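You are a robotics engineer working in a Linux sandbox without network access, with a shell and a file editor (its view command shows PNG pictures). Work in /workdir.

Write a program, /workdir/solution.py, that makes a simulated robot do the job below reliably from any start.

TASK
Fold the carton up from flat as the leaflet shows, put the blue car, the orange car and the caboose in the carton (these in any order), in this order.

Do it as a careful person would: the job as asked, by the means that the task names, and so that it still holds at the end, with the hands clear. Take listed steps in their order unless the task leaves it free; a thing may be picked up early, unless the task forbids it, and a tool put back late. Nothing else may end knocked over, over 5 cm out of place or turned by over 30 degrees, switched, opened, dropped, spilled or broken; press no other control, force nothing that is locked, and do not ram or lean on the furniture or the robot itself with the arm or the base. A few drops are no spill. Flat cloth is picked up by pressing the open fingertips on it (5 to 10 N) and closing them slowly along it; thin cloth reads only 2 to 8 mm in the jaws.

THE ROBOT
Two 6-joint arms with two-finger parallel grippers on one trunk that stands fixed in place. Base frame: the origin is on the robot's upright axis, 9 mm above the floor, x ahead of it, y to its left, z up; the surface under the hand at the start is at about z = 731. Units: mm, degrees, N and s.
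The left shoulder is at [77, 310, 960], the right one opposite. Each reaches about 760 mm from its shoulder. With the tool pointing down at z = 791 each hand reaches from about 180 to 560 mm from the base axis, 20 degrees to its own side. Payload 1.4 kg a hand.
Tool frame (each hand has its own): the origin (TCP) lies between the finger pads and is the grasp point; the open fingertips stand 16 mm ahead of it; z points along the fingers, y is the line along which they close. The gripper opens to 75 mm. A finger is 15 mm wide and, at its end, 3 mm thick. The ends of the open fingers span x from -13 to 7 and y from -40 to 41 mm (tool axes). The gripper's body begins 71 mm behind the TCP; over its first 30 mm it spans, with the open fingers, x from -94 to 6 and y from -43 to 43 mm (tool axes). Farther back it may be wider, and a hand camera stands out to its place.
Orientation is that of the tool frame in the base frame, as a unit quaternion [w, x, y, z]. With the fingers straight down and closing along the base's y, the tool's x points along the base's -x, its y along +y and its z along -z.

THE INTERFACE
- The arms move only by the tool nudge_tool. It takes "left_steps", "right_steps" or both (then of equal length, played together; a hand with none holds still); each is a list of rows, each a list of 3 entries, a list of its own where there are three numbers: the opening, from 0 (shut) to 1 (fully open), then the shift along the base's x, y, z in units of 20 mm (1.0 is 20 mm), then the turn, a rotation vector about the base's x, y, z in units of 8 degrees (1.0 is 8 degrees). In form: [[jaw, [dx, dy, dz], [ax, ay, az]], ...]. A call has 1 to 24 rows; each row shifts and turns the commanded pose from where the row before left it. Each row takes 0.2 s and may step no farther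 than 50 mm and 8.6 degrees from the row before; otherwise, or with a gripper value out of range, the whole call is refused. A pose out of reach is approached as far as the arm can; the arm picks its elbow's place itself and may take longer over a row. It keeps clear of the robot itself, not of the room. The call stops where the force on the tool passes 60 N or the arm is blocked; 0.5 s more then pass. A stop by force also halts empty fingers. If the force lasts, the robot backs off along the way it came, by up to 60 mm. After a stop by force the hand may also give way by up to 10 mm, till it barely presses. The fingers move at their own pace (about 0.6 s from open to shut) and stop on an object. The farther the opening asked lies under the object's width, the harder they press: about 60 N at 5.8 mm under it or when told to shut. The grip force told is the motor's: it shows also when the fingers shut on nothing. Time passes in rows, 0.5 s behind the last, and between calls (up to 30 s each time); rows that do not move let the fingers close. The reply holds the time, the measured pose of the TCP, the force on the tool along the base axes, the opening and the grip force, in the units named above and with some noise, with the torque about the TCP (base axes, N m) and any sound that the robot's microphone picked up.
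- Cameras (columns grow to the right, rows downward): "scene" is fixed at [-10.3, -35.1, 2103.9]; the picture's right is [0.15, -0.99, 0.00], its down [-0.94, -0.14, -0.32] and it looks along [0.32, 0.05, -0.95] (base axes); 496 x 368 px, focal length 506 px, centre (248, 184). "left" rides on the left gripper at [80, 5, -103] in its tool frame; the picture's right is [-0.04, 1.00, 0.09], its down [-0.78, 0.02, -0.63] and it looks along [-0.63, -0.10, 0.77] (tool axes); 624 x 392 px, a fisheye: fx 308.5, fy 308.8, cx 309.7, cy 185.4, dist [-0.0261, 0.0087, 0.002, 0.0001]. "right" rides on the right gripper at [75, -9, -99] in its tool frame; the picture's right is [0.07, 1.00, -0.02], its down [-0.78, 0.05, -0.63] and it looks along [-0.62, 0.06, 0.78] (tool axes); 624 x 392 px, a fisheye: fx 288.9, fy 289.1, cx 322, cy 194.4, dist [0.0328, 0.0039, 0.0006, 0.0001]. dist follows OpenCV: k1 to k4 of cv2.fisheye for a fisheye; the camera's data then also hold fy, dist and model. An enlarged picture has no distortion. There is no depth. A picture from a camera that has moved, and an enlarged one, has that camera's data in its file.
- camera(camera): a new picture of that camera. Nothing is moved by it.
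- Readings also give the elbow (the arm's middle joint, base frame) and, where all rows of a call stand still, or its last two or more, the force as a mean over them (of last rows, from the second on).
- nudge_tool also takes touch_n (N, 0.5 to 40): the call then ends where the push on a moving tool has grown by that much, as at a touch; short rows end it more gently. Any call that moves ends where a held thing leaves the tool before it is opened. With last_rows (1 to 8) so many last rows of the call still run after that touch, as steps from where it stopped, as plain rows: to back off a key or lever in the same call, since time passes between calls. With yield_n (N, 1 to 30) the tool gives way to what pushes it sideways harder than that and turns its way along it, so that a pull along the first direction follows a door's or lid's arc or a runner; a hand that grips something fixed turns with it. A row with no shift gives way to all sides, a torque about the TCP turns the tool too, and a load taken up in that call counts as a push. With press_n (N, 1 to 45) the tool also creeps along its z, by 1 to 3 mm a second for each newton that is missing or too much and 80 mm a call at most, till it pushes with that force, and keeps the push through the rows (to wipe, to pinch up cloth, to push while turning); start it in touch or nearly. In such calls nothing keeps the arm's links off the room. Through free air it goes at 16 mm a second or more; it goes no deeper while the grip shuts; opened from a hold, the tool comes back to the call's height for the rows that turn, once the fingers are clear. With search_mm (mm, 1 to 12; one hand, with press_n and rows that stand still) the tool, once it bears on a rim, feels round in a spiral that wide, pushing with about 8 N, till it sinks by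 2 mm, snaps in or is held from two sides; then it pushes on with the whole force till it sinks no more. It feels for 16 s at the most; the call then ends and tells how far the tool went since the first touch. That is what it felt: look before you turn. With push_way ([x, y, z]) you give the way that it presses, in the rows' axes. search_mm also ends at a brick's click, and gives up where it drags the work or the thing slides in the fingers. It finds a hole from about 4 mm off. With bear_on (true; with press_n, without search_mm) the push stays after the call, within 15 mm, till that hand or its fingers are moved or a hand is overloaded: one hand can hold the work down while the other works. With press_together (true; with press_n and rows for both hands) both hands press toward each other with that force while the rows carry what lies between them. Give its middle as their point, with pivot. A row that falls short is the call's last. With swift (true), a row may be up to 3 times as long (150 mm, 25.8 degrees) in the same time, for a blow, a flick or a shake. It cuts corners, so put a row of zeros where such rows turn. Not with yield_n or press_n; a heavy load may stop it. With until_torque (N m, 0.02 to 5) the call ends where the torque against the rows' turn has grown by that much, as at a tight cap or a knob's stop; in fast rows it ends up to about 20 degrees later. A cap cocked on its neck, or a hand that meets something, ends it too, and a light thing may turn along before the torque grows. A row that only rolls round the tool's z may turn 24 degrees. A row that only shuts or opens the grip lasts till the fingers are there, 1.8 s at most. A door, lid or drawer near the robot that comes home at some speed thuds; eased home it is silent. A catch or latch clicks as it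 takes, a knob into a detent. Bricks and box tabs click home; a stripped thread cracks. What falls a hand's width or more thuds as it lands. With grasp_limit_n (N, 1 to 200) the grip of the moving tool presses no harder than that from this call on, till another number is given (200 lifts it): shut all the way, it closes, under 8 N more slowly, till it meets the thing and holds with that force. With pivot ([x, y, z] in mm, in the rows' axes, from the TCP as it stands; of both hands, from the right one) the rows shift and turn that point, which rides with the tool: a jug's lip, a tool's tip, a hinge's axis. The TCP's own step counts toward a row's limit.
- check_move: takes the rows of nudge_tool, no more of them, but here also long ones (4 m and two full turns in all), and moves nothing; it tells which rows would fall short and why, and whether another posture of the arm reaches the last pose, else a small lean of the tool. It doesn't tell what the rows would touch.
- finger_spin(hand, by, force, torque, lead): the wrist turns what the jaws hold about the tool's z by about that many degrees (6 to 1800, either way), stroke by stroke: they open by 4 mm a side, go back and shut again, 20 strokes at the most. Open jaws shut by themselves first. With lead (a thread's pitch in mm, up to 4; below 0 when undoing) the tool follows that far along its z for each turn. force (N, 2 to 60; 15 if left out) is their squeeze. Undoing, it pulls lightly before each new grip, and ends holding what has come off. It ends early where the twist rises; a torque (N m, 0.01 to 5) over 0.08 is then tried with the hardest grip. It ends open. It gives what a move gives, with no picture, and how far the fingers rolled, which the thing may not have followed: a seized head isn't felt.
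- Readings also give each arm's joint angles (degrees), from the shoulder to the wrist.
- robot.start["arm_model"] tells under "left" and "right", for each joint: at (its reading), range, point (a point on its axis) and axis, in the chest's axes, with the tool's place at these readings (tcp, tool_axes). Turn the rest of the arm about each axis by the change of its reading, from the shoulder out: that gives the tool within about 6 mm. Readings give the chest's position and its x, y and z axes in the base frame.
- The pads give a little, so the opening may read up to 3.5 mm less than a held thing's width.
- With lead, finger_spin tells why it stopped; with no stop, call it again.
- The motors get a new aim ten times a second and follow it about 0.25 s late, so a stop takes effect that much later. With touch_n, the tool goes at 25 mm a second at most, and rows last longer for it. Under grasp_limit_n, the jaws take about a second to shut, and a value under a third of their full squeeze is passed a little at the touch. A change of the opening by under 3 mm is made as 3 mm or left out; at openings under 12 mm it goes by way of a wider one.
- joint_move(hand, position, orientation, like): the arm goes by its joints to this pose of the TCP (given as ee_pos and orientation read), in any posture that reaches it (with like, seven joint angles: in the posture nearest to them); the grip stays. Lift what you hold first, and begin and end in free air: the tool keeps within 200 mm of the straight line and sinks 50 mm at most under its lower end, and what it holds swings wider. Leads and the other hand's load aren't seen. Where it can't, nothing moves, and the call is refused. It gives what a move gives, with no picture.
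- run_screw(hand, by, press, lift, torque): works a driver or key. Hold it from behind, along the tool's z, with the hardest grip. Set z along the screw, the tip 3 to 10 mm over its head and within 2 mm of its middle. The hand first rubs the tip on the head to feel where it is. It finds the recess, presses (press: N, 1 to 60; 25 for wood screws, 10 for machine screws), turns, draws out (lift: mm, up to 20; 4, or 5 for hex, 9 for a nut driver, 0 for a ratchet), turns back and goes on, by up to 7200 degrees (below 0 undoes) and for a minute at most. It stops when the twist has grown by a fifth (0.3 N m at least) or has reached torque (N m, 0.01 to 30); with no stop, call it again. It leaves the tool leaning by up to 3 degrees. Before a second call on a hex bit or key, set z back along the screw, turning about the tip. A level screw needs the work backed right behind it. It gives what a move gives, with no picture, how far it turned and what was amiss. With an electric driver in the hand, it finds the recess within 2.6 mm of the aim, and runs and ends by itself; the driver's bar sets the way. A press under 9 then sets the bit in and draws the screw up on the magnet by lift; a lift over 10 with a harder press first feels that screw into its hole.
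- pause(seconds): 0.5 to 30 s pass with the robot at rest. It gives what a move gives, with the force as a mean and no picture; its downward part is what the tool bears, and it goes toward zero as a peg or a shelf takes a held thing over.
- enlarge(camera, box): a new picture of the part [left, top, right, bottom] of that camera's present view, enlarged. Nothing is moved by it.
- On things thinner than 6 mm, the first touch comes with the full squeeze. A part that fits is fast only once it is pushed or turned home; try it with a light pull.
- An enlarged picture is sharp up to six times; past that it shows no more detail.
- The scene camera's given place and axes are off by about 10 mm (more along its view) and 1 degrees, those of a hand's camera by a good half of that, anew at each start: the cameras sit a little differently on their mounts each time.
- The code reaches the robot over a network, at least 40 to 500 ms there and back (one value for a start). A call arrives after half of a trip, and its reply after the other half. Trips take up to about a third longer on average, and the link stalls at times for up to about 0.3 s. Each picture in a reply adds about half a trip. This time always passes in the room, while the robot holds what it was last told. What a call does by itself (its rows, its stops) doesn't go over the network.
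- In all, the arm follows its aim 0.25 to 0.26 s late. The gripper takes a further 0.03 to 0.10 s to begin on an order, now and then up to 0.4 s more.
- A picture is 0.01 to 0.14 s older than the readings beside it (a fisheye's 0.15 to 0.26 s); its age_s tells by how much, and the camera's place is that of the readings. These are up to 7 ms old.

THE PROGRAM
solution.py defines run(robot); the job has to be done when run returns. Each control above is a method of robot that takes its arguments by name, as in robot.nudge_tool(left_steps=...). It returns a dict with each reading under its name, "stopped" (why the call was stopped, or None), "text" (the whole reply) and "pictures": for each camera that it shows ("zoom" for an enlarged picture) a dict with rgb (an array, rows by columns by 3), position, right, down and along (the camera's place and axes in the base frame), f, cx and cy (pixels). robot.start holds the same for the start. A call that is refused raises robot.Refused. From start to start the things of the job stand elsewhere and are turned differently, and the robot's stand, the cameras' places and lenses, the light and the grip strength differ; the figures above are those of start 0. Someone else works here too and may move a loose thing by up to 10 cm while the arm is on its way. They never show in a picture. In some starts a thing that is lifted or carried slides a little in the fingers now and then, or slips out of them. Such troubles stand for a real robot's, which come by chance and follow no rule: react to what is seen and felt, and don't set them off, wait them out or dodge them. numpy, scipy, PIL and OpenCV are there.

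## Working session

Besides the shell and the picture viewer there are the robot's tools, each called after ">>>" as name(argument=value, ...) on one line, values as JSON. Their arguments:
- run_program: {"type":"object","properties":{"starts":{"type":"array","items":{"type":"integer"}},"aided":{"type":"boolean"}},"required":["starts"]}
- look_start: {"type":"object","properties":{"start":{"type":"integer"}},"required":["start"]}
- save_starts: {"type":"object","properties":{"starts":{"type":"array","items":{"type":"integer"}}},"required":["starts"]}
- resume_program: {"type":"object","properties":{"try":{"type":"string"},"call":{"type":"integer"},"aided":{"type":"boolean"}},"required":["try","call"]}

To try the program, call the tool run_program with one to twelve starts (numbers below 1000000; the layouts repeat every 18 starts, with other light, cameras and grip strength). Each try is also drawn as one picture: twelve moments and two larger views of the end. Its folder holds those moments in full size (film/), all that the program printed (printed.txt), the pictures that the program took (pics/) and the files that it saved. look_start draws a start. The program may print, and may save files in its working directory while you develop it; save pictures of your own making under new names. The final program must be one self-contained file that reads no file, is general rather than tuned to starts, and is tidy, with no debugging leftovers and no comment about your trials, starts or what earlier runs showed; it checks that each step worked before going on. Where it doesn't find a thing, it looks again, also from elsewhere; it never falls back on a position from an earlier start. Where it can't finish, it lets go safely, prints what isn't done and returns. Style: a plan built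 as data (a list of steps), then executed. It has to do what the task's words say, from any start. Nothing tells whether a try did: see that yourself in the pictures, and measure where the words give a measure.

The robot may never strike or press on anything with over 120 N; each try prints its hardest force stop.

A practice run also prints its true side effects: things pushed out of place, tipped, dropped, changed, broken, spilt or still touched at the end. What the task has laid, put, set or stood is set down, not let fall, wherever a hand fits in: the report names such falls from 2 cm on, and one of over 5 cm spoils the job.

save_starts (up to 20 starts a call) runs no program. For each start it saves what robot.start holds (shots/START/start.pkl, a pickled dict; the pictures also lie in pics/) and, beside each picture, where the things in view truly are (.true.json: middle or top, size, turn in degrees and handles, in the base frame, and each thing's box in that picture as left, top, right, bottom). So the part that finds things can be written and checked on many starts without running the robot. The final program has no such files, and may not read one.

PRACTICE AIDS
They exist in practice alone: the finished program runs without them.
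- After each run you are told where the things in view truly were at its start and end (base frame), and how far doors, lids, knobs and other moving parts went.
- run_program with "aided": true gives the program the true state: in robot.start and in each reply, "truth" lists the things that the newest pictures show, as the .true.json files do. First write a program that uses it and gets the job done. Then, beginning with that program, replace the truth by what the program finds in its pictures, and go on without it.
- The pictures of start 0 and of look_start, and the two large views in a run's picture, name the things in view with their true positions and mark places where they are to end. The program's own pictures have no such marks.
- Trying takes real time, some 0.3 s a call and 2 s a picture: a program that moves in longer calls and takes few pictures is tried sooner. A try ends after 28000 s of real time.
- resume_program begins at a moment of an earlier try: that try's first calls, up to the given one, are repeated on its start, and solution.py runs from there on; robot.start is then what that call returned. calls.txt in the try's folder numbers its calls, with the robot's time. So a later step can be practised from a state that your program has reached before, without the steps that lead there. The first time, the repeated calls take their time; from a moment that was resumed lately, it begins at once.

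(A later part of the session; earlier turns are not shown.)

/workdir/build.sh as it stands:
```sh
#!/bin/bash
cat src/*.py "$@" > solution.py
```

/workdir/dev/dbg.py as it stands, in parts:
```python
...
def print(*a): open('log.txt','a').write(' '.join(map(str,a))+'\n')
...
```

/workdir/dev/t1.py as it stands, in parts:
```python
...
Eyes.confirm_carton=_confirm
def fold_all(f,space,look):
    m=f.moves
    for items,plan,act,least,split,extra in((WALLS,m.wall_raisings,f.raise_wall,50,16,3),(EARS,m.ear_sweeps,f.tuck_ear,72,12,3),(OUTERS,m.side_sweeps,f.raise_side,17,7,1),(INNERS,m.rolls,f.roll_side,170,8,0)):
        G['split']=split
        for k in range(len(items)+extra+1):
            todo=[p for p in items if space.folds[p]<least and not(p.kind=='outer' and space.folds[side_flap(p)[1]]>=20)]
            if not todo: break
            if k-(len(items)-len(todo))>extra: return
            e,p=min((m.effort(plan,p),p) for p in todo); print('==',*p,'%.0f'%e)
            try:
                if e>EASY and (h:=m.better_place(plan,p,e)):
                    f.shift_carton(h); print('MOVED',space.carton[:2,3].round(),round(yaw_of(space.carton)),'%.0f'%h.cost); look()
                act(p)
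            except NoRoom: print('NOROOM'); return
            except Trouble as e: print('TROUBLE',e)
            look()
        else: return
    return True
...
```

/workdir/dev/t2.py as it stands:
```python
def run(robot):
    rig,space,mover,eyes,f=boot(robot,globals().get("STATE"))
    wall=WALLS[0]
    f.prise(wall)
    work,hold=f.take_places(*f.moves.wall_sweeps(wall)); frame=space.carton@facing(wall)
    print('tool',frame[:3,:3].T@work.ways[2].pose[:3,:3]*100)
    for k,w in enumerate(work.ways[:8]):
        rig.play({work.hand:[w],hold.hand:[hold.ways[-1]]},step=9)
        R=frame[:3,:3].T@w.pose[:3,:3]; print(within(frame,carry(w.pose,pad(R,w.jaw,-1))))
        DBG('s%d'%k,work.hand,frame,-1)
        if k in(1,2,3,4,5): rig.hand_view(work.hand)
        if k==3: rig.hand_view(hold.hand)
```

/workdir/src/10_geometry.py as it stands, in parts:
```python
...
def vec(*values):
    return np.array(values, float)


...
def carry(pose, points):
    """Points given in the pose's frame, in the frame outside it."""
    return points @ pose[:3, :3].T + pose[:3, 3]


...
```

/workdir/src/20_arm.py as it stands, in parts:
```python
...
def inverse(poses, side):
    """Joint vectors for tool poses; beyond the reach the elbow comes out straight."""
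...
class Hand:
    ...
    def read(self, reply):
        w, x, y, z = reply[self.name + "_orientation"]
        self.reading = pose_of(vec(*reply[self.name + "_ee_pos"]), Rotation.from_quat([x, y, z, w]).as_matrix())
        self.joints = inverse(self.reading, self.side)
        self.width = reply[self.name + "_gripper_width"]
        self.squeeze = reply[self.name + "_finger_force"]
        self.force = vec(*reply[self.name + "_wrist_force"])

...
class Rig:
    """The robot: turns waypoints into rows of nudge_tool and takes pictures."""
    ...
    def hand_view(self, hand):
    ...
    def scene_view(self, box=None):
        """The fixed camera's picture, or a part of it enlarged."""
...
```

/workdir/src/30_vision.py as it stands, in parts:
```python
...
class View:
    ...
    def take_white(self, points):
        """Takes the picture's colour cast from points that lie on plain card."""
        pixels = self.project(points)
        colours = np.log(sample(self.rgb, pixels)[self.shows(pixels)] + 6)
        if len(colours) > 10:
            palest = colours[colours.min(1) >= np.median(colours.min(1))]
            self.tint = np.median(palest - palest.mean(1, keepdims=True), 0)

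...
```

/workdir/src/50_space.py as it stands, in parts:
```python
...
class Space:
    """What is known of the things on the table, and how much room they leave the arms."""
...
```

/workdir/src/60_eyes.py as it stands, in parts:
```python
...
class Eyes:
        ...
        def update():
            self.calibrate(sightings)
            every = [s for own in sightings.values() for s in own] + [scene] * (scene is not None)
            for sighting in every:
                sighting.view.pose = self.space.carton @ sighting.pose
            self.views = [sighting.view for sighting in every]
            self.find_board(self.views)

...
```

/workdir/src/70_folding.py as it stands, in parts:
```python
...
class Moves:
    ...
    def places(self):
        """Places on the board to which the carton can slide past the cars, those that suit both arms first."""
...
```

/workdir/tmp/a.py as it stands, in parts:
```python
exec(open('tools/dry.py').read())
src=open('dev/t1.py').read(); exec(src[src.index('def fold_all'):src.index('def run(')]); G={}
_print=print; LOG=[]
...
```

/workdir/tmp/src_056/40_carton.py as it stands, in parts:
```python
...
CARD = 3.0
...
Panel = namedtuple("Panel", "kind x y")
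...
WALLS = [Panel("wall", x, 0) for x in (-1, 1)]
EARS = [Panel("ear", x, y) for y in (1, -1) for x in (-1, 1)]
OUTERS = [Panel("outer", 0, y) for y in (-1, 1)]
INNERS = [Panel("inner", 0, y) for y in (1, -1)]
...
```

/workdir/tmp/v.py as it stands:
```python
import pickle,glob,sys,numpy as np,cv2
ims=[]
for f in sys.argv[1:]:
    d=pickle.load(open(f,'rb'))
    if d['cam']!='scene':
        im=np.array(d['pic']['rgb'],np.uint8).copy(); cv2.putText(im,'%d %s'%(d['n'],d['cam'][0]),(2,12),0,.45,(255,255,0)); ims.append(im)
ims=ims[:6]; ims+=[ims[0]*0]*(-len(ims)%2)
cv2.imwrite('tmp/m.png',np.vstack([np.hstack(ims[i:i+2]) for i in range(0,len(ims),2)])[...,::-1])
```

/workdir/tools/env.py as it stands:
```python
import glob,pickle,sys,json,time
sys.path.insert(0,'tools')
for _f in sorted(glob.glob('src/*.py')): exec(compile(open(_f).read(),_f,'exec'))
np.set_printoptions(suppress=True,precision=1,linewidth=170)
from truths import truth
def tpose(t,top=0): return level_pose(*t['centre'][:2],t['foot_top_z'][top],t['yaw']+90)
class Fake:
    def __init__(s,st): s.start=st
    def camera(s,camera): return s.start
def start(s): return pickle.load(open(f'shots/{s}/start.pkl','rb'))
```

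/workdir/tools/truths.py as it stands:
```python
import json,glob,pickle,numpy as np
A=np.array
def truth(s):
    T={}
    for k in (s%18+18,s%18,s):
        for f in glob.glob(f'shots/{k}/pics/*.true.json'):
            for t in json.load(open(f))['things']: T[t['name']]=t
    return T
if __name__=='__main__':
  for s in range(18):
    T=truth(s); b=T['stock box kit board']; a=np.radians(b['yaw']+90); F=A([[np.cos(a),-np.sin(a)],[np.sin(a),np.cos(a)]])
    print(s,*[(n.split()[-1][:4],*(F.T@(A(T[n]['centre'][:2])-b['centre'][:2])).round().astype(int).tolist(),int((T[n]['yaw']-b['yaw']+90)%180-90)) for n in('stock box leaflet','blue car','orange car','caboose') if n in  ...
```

>>> resume_program(try="058_start2", call=176, aided=true)

```text
start 2: the program crashed; ended at 247 s after 7 calls; force stops 0; side effects: none; picture: runs/059_start2/film.png
truly, at the start (base frame, mm): carton middle [350.0, 186.0, 746.0], turned -71.0 degrees; blue car middle [420.0, -76.0, 769.0], turned -148.0 degrees; carton inside top [353.0, 188.0, 748.0], turned -71.0 degrees; orange car middle [550.0, -147.0, 770.0], turned -179.0 degrees; caboose middle [273.0, 508.0, 772.0], turned 123.0 degrees; carton left outer wall middle [304.0, 321.0, 746.0], turned to 0.0 degrees (shut 90.0, open 0.0); carton left wall top middle [293.0, 353.0, 746.0], turned to 0.0 degrees (shut 90.0, open 0.0); carton left inner wall middle [283.0, 384.0, 746.0], turned to 0.0 degrees (shut 90.0, open 0.0); carton left back ear middle [408.0, 359.0, 746.0], turned to 0.0 degrees (shut 90.0, open 0.0); stock box kit board middle [347.0, 184.0, 740.0], turned -75.0 degrees; carton left front ear middle [198.0, 288.0, 746.0], turned to 0.0 degrees (shut 90.0, open 0.0); carton back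 wall middle [456.0, 223.0, 746.0], turned to 0.0 degrees (shut 90.0, open 0.0); carton front wall middle [243.0, 150.0, 746.0], turned to 0.0 degrees (shut 90.0, open 0.0); caboose first wheelset middle [301.0, 464.0, 751.0], turned to -0.0 degrees (shut 0.0, open 360.0); carton right outer wall middle [395.0, 52.0, 746.0], turned to 0.0 degrees (shut 90.0, open 0.0); stock box leaflet middle [632.0, 258.0, 869.0], turned -80.0 degrees
truly, at the end (base frame, mm): carton middle [355.0, 187.0, 746.0], turned -71.0 degrees; blue car middle [420.0, -76.0, 769.0], turned -148.0 degrees; carton inside top [358.0, 188.0, 748.0], turned -71.0 degrees; orange car middle [550.0, -147.0, 770.0], turned -179.0 degrees; caboose middle [273.0, 508.0, 772.0], turned 123.0 degrees; carton front wall middle [249.0, 150.0, 752.0], turned to 10.8 degrees (shut 90.0, open 0.0); stock box kit board middle [347.0, 184.0, 740.0], turned -75.0 degrees; carton left front ear middle [203.0, 287.0, 752.0], turned to 0.0 degrees (shut 90.0, open 0.0); carton right front ear middle [299.0, 14.0, 752.0], turned to 0.0 degrees (shut 90.0, open 0.0); carton left outer wall middle [308.0, 321.0, 747.0], turned to 0.0 degrees (shut 90.0, open 0.0); carton right outer wall middle [402.0, 53.0, 747.0], turned to 0.0 degrees (shut 90.0, open 0.0); carton left wall top middle [297.0, 352.0, 747.0], turned to 0.0 degrees (shut 90.0, open 0.0); carton right wall top middle [413.0, 22.0, 747.0], turned to -0.0 degrees (shut 90.0, open 0.0); carton back wall middle [461.0, 224.0, 747.0], turned to 0.0 degrees (shut 90.0, open 0.0); carton left inner wall middle [286.0, 384.0, 747.0], turned to 0.0 degrees (shut 90.0, open 0.0); carton right inner wall middle [424.0, -10.0, 747.0], turned to -0.0 degrees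 (shut 90.0, open 0.0)
truly, parts that move: carton left outer wall turns from 90 (shut) to 0 (open) degrees: 0 at the start, 0 to 0.1 on the way, 0 at the end; carton left wall top turns from 90 (shut) to 0 (open) degrees: 0 at the start, 0 to 0 on the way, 0 at the end; carton left inner wall turns from 90 (shut) to 0 (open) degrees: 0 at the start, 0 to 0 on the way, 0 at the end; carton left back ear turns from 90 (shut) to 0 (open) degrees: 0 at the start, 0 to 0 on the way, 0 at the end; carton left front ear turns from 90 (shut) to 0 (open) degrees: 0 at the start, 0 to 0 on the way, 0 at the end; carton back wall turns from 90 (shut) to 0 (open) degrees: 0 at the start, 0 to 0 on the way, 0 at the end; carton front wall turns from 90 (shut) to 0 (open) degrees: 0 at the start, 0 to 54.4 on the way, 10.8 at the end; caboose first wheelset turns from 0 (shut) to 360 (open) degrees: -0 at the start, -0.4 to -0 on the way, -0.4 at the end
Traceback (most recent call last):
  File "solution.py", line 1501, in run
    f.prise(wall)
    ~~~~~~~^^^^^^
  File "solution.py", line 1289, in prise
    _, hand, (_, landed, tilted), angle = self.arrive(*self.moves.pinches(wall), self.space.carton)
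                                          ~~~~~~~~~~~^^^^^^^^^^^^^^^^^^^^^^^^^^^^^^^^^^^^^^^^^^^^^^
  File "solution.py", line 1273, in arrive
    self.eyes.confirm_carton(option.hand)
    ^^^^^^^^^^^^^^^^^^^^^^^^
AttributeError: 'Eyes' object has no attribute 'confirm_carton'
```

```bash
cd /workdir && cat runs/059*/log.txt; python3 tmp/v.py $(ls runs/059*/view_*.pkl | tail -6)
```

```text
cat: 'runs/059*/log.txt': No such file or directory
ls: cannot access 'runs/059*/view_*.pkl': No such file or directory
Traceback (most recent call last):
  File "/workdir/tmp/v.py", line 7, in <module>
    ims=ims[:6]; ims+=[ims[0]*0]*(-len(ims)%2)
                       ~~~^^^
IndexError: list index out of range
```

View /workdir/tmp/m.png

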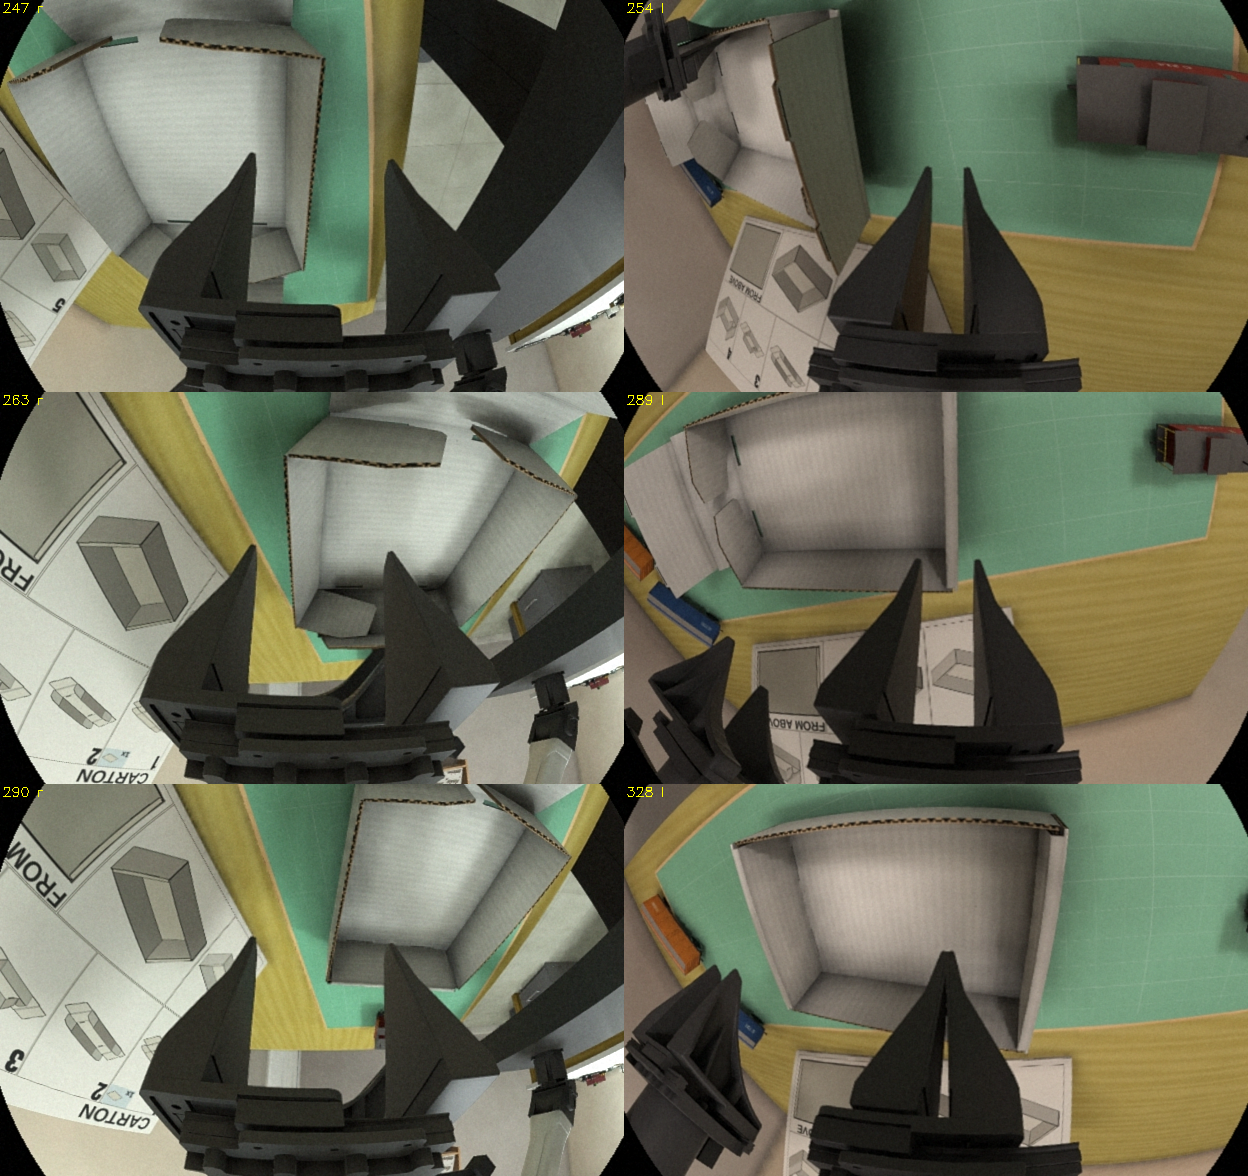

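```bash
cd /workdir && python3 - <<'EOF'
s=open('dev/t1.py').read(); i=s.index('def fold_all'); open('dev/dbg.py','a').write(s[:i]); open('dev/t1.py','w').write(s[i:])
EOF
./build.sh dev/dbg.py dev/state.py dev/t2.py
```

```text
(no output)
```

>>> resume_program(try="058_start2", call=176, aided=true)

```text
start 2: the program ran to its end; ended at 305 s after 43 calls; force stops 0; side effects: stock box is still touched; picture: runs/060_start2/film.png
truly, at the start (base frame, mm): carton middle [350.0, 186.0, 746.0], turned -71.0 degrees; blue car middle [420.0, -76.0, 769.0], turned -148.0 degrees; carton inside top [353.0, 188.0, 748.0], turned -71.0 degrees; orange car middle [550.0, -147.0, 770.0], turned -179.0 degrees; caboose middle [273.0, 508.0, 772.0], turned 123.0 degrees; carton left outer wall middle [304.0, 321.0, 746.0], turned to 0.0 degrees (shut 90.0, open 0.0); carton left wall top middle [293.0, 353.0, 746.0], turned to 0.0 degrees (shut 90.0, open 0.0); carton left inner wall middle [283.0, 384.0, 746.0], turned to 0.0 degrees (shut 90.0, open 0.0); carton left back ear middle [408.0, 359.0, 746.0], turned to 0.0 degrees (shut 90.0, open 0.0); stock box kit board middle [347.0, 184.0, 740.0], turned -75.0 degrees; carton left front ear middle [198.0, 288.0, 746.0], turned to 0.0 degrees (shut 90.0, open 0.0); carton back wall middle [456.0, 223.0, 746.0], turned to 0.0 degrees (shut 90.0, open 0.0); carton front wall middle [243.0, 150.0, 746.0], turned to 0.0 degrees (shut 90.0, open 0.0); caboose first wheelset middle [301.0, 464.0, 751.0], turned to -0.0 degrees (shut 0.0, open 360.0); carton right outer wall middle [395.0, 52.0, 746.0], turned to 0.0 degrees (shut 90.0, open 0.0); stock box leaflet middle [632.0, 258.0,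 869.0], turned -80.0 degrees
truly, at the end (base frame, mm): carton middle [365.0, 185.0, 746.0], turned -71.0 degrees; blue car middle [420.0, -76.0, 769.0], turned -148.0 degrees; carton inside top [369.0, 186.0, 748.0], turned -71.0 degrees; orange car middle [550.0, -147.0, 770.0], turned -179.0 degrees; caboose middle [273.0, 508.0, 772.0], turned 123.0 degrees; stock box kit board middle [347.0, 184.0, 740.0], turned -75.0 degrees; carton right front ear middle [308.0, 12.0, 751.0], turned to 0.0 degrees (shut 90.0, open 0.0); carton back wall middle [471.0, 222.0, 747.0], turned to 0.1 degrees (shut 90.0, open 0.0); carton right outer wall middle [411.0, 51.0, 747.0], turned to 0.0 degrees (shut 90.0, open 0.0); carton front wall middle [259.0, 148.0, 752.0], turned to 9.6 degrees (shut 90.0, open 0.0); carton right wall top middle [423.0, 19.0, 747.0], turned to -0.0 degrees (shut 90.0, open 0.0); carton left outer wall middle [318.0, 319.0, 746.0], turned to 0.0 degrees (shut 90.0, open 0.0); carton right inner wall middle [433.0, -12.0, 747.0], turned to -0.0 degrees (shut 90.0, open 0.0); carton left back ear middle [422.0, 358.0, 747.0], turned to 0.0 degrees (shut 90.0, open 0.0); carton right back ear middle [517.0, 85.0, 747.0], turned to 0.0 degrees (shut 90.0, open 0.0); carton left wall top middle [307.0, 351.0, 746.0], turned to 0.0 degrees (shut 90.0, open 0.0)
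truly, parts that move: carton left outer wall turns from 90 (shut) to 0 (open) degrees: 0 at the start, 0 to 0.1 on the way, 0 at the end; carton left wall top turns from 90 (shut) to 0 (open) degrees: 0 at the start, 0 to 0 on the way, 0 at the end; carton left inner wall turns from 90 (shut) to 0 (open) degrees: 0 at the start, 0 to 0 on the way, 0 at the end; carton left back ear turns from 90 (shut) to 0 (open) degrees: 0 at the start, 0 to 0 on the way, 0 at the end; carton left front ear turns from 90 (shut) to 0 (open) degrees: 0 at the start, 0 to 0 on the way, 0 at the end; carton back wall turns from 90 (shut) to 0 (open) degrees: 0 at the start, 0 to 0.1 on the way, 0.1 at the end; carton front wall turns from 90 (shut) to 0 (open) degrees: 0 at the start, 0 to 48.6 on the way, 9.6 at the end; caboose first wheelset turns from 0 (shut) to 360 (open) degrees: -0 at the start, -0.4 to -0 on the way, -0.4 at the end
```

```bash
cd /workdir && cat runs/060*/log.txt; python3 tmp/v.py $(ls runs/060*/view_*.pkl | tail -6 | head -4)
```

```text
189 close l [-141.9    2.3    4.5] w64 g9 F [-2  0 28] H0 fw=11 c=(355, 187, 746, -71)
190 tilt l [-122.     5.4   36.1] w59 g12 F [-7  2 30] H2 fw=49 c=(356, 187, 746, -71)
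191 rel l [-131.9    1.4   79.4] w75 g0 F [ 1  1 -3] H2 fw=19 c=(365, 185, 746, -71)
199 hold l [-6.1  4.2 -7.6] w0 g20 F [ 1  0 32] H2 
tool [[  -0.  -100.     0. ]
 [ -86.6    0.    50. ]
 [ -50.     0.   -86.6]]
[-161.1  -90.    40.3]
206 s0 r [-161.8  -90.5   40.1] w75 g0 F [ 2  0 -3] H29 
[-153.1  -90.     5.3]
207 s1 r [-161.1  -93.2   12.7] w74 g0 F [-8 -7 18] H32 fw=0
[-141.1  -90.     5.3]
209 s2 r [-157.4  -94.7   15. ] w74 g0 F [-14  -6  19] H30 
[-141.1  -90.     5.3]
211 s3 r [-157.4  -94.7   15.2] w74 g0 F [-14  -6  18] H31 
[-137.3  -90.    16.8]
214 s4 r [-125.3  -89.3   17.9] w75 g0 F [-3 -2  0] H30 fw=9
[-131.2  -90.    27.1]
216 s5 r [-116.1  -85.8   27.3] w70 g0 F [ 0  1 -4] H31 fw=10
[-123.1  -90.    35.2]
218 s6 r [-105.9  -85.5   36.5] w62 g0 F [ 1  1 -4] H31 
[-113.3  -90.    41.5]
219 s7 r [-95.2 -85.5  45.1] w54 g0 F [-2  0 -4] H31 
```

View /workdir/tmp/m.png

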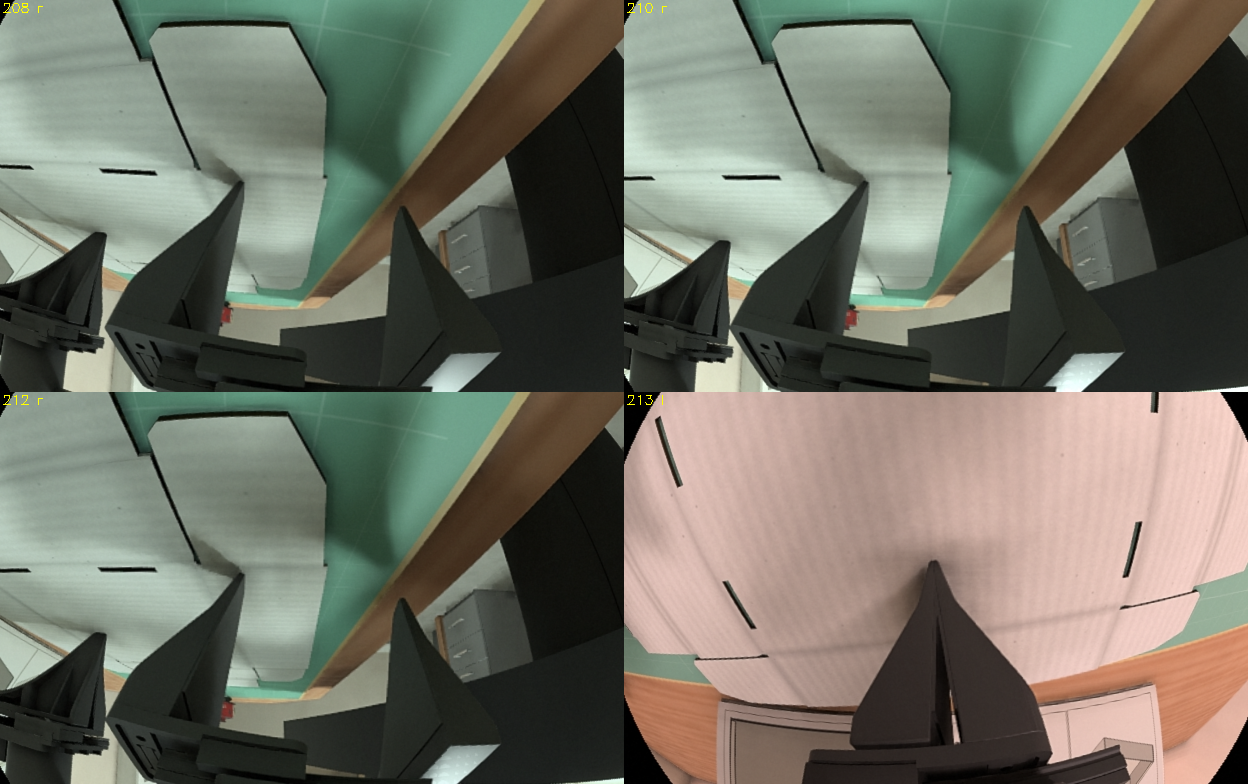

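```bash
cd /workdir
cat > tools/views.py <<'EOF'
# rebuilds rig/space/views from saved view_N.pkl
exec(open('tools/env.py').read())
def tfolds(T):
    g=lambda n:T.get('carton '+n,{}).get('now',0); S={1:'left ',-1:'right '}; F={-1:'front ',1:'back '}
    f={p:g(F[p.x]+'wall') for p in WALLS}; f.update({p:g(S[p.y]+F[p.x]+'ear') for p in EARS}); f.update({p:g(S[p.y]+'outer wall') for p in OUTERS})
    f.update({p:g(S[p.y]+'wall top')+g(S[p.y]+'inner wall') for p in INNERS}); return f
_st=start(0)
def load(files):
    ds=[pickle.load(open(f,'rb')) for f in files]; d=ds[-1]
    class R:
        start=_st
        def camera(s,camera): return {'pictures':{camera:s.pic}}
        def enlarge(s,**k): return {'pictures':{'zoom':s.pic}}
    r=R(); rig=Rig(r); rig.scene_correction=d.get('scene',np.eye(4)); views=[]
    for e in ds:
        for h,(err,reading,w,j) in zip(rig.hands,e['hands']):
            h.errors,h.reading,h.width,h.jaw=err.copy(),reading,w,j; h.joints=inverse(reading,h.side)
        r.pic=e['pic']; views.append(rig.scene_view([0,0,1,1]) if e['cam']=='scene' else rig.hand_view(rig.left if e['cam']=='left' else rig.right))
    space=Space(d['carton'],d['board']); space.folds={Panel(*k):v for k,v in d['folds'].items()}
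    true=d['shift']@tpose(d['T']['carton']); true[2,3]=space.carton[2,3]
    return rig,space,views,true,tfolds(d['T']),d
def groups(run):
    fs=sorted(glob.glob(run+'/view_*.pkl')); out=[]; cur=[]
    for f in fs:
        d=pickle.load(open(f,'rb'))
        if d.get('tag')=='look':
            cur.append(f)
            if d['cam']=='scene': out.append(cur); cur=[]
        elif d['cam']!='scene' and d['pic'].get('model')=='fisheye': out.append([f])
    return out
def mont(ims,cols,path='tmp/m.png',h=392,w=624):
    o=[]
    for im in ims:
        im=np.clip(im,0,255).astype(np.uint8)
        if im.ndim==2: im=np.dstack([im]*3)
        k=min(h/im.shape[0],w/im.shape[1]); im=cv2.resize(im,None,fx=k,fy=k,interpolation=cv2.INTER_AREA) if k!=1 else im
        c=np.zeros((h,w,3),np.uint8); c[:im.shape[0],:im.shape[1]]=im[:h,:w]; o.append(c)
    o+=[o[0]*0]*(-len(o)%cols)
    cv2.imwrite(path,np.vstack([np.hstack(o[i:i+cols]) for i in range(0,len(o),cols)])[...,::-1])
EOF
cat > tmp/b.py <<'EOF'
exec(open('tools/views.py').read())
g=[x for x in groups('runs/058_start8') if len(x)==3]; ims=[]
for k in (9,):
    rig,space,views,true,tf,d=load(g[k]); print(d['n'],[v.size for v in views])
    for v in views:
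        v.take_white(carry(space.carton,vec(*product(range(-70,71,10),range(-90,91,10),[CARD]))))
        L=np.log(cv2.GaussianBlur(v.rgb,(0,0),0.7)+12)-v.tint; f=L.min(2)-1.5*np.ptp(L,axis=2)
        ims+=[v.rgb*(1-.5*v.hidden[...,None]),(f-1.5)*64]
mont(ims,2)
EOF
python3 tmp/b.py
```

```text
347 [array([624., 392.]), array([624., 392.]), array([496., 368.])]
```

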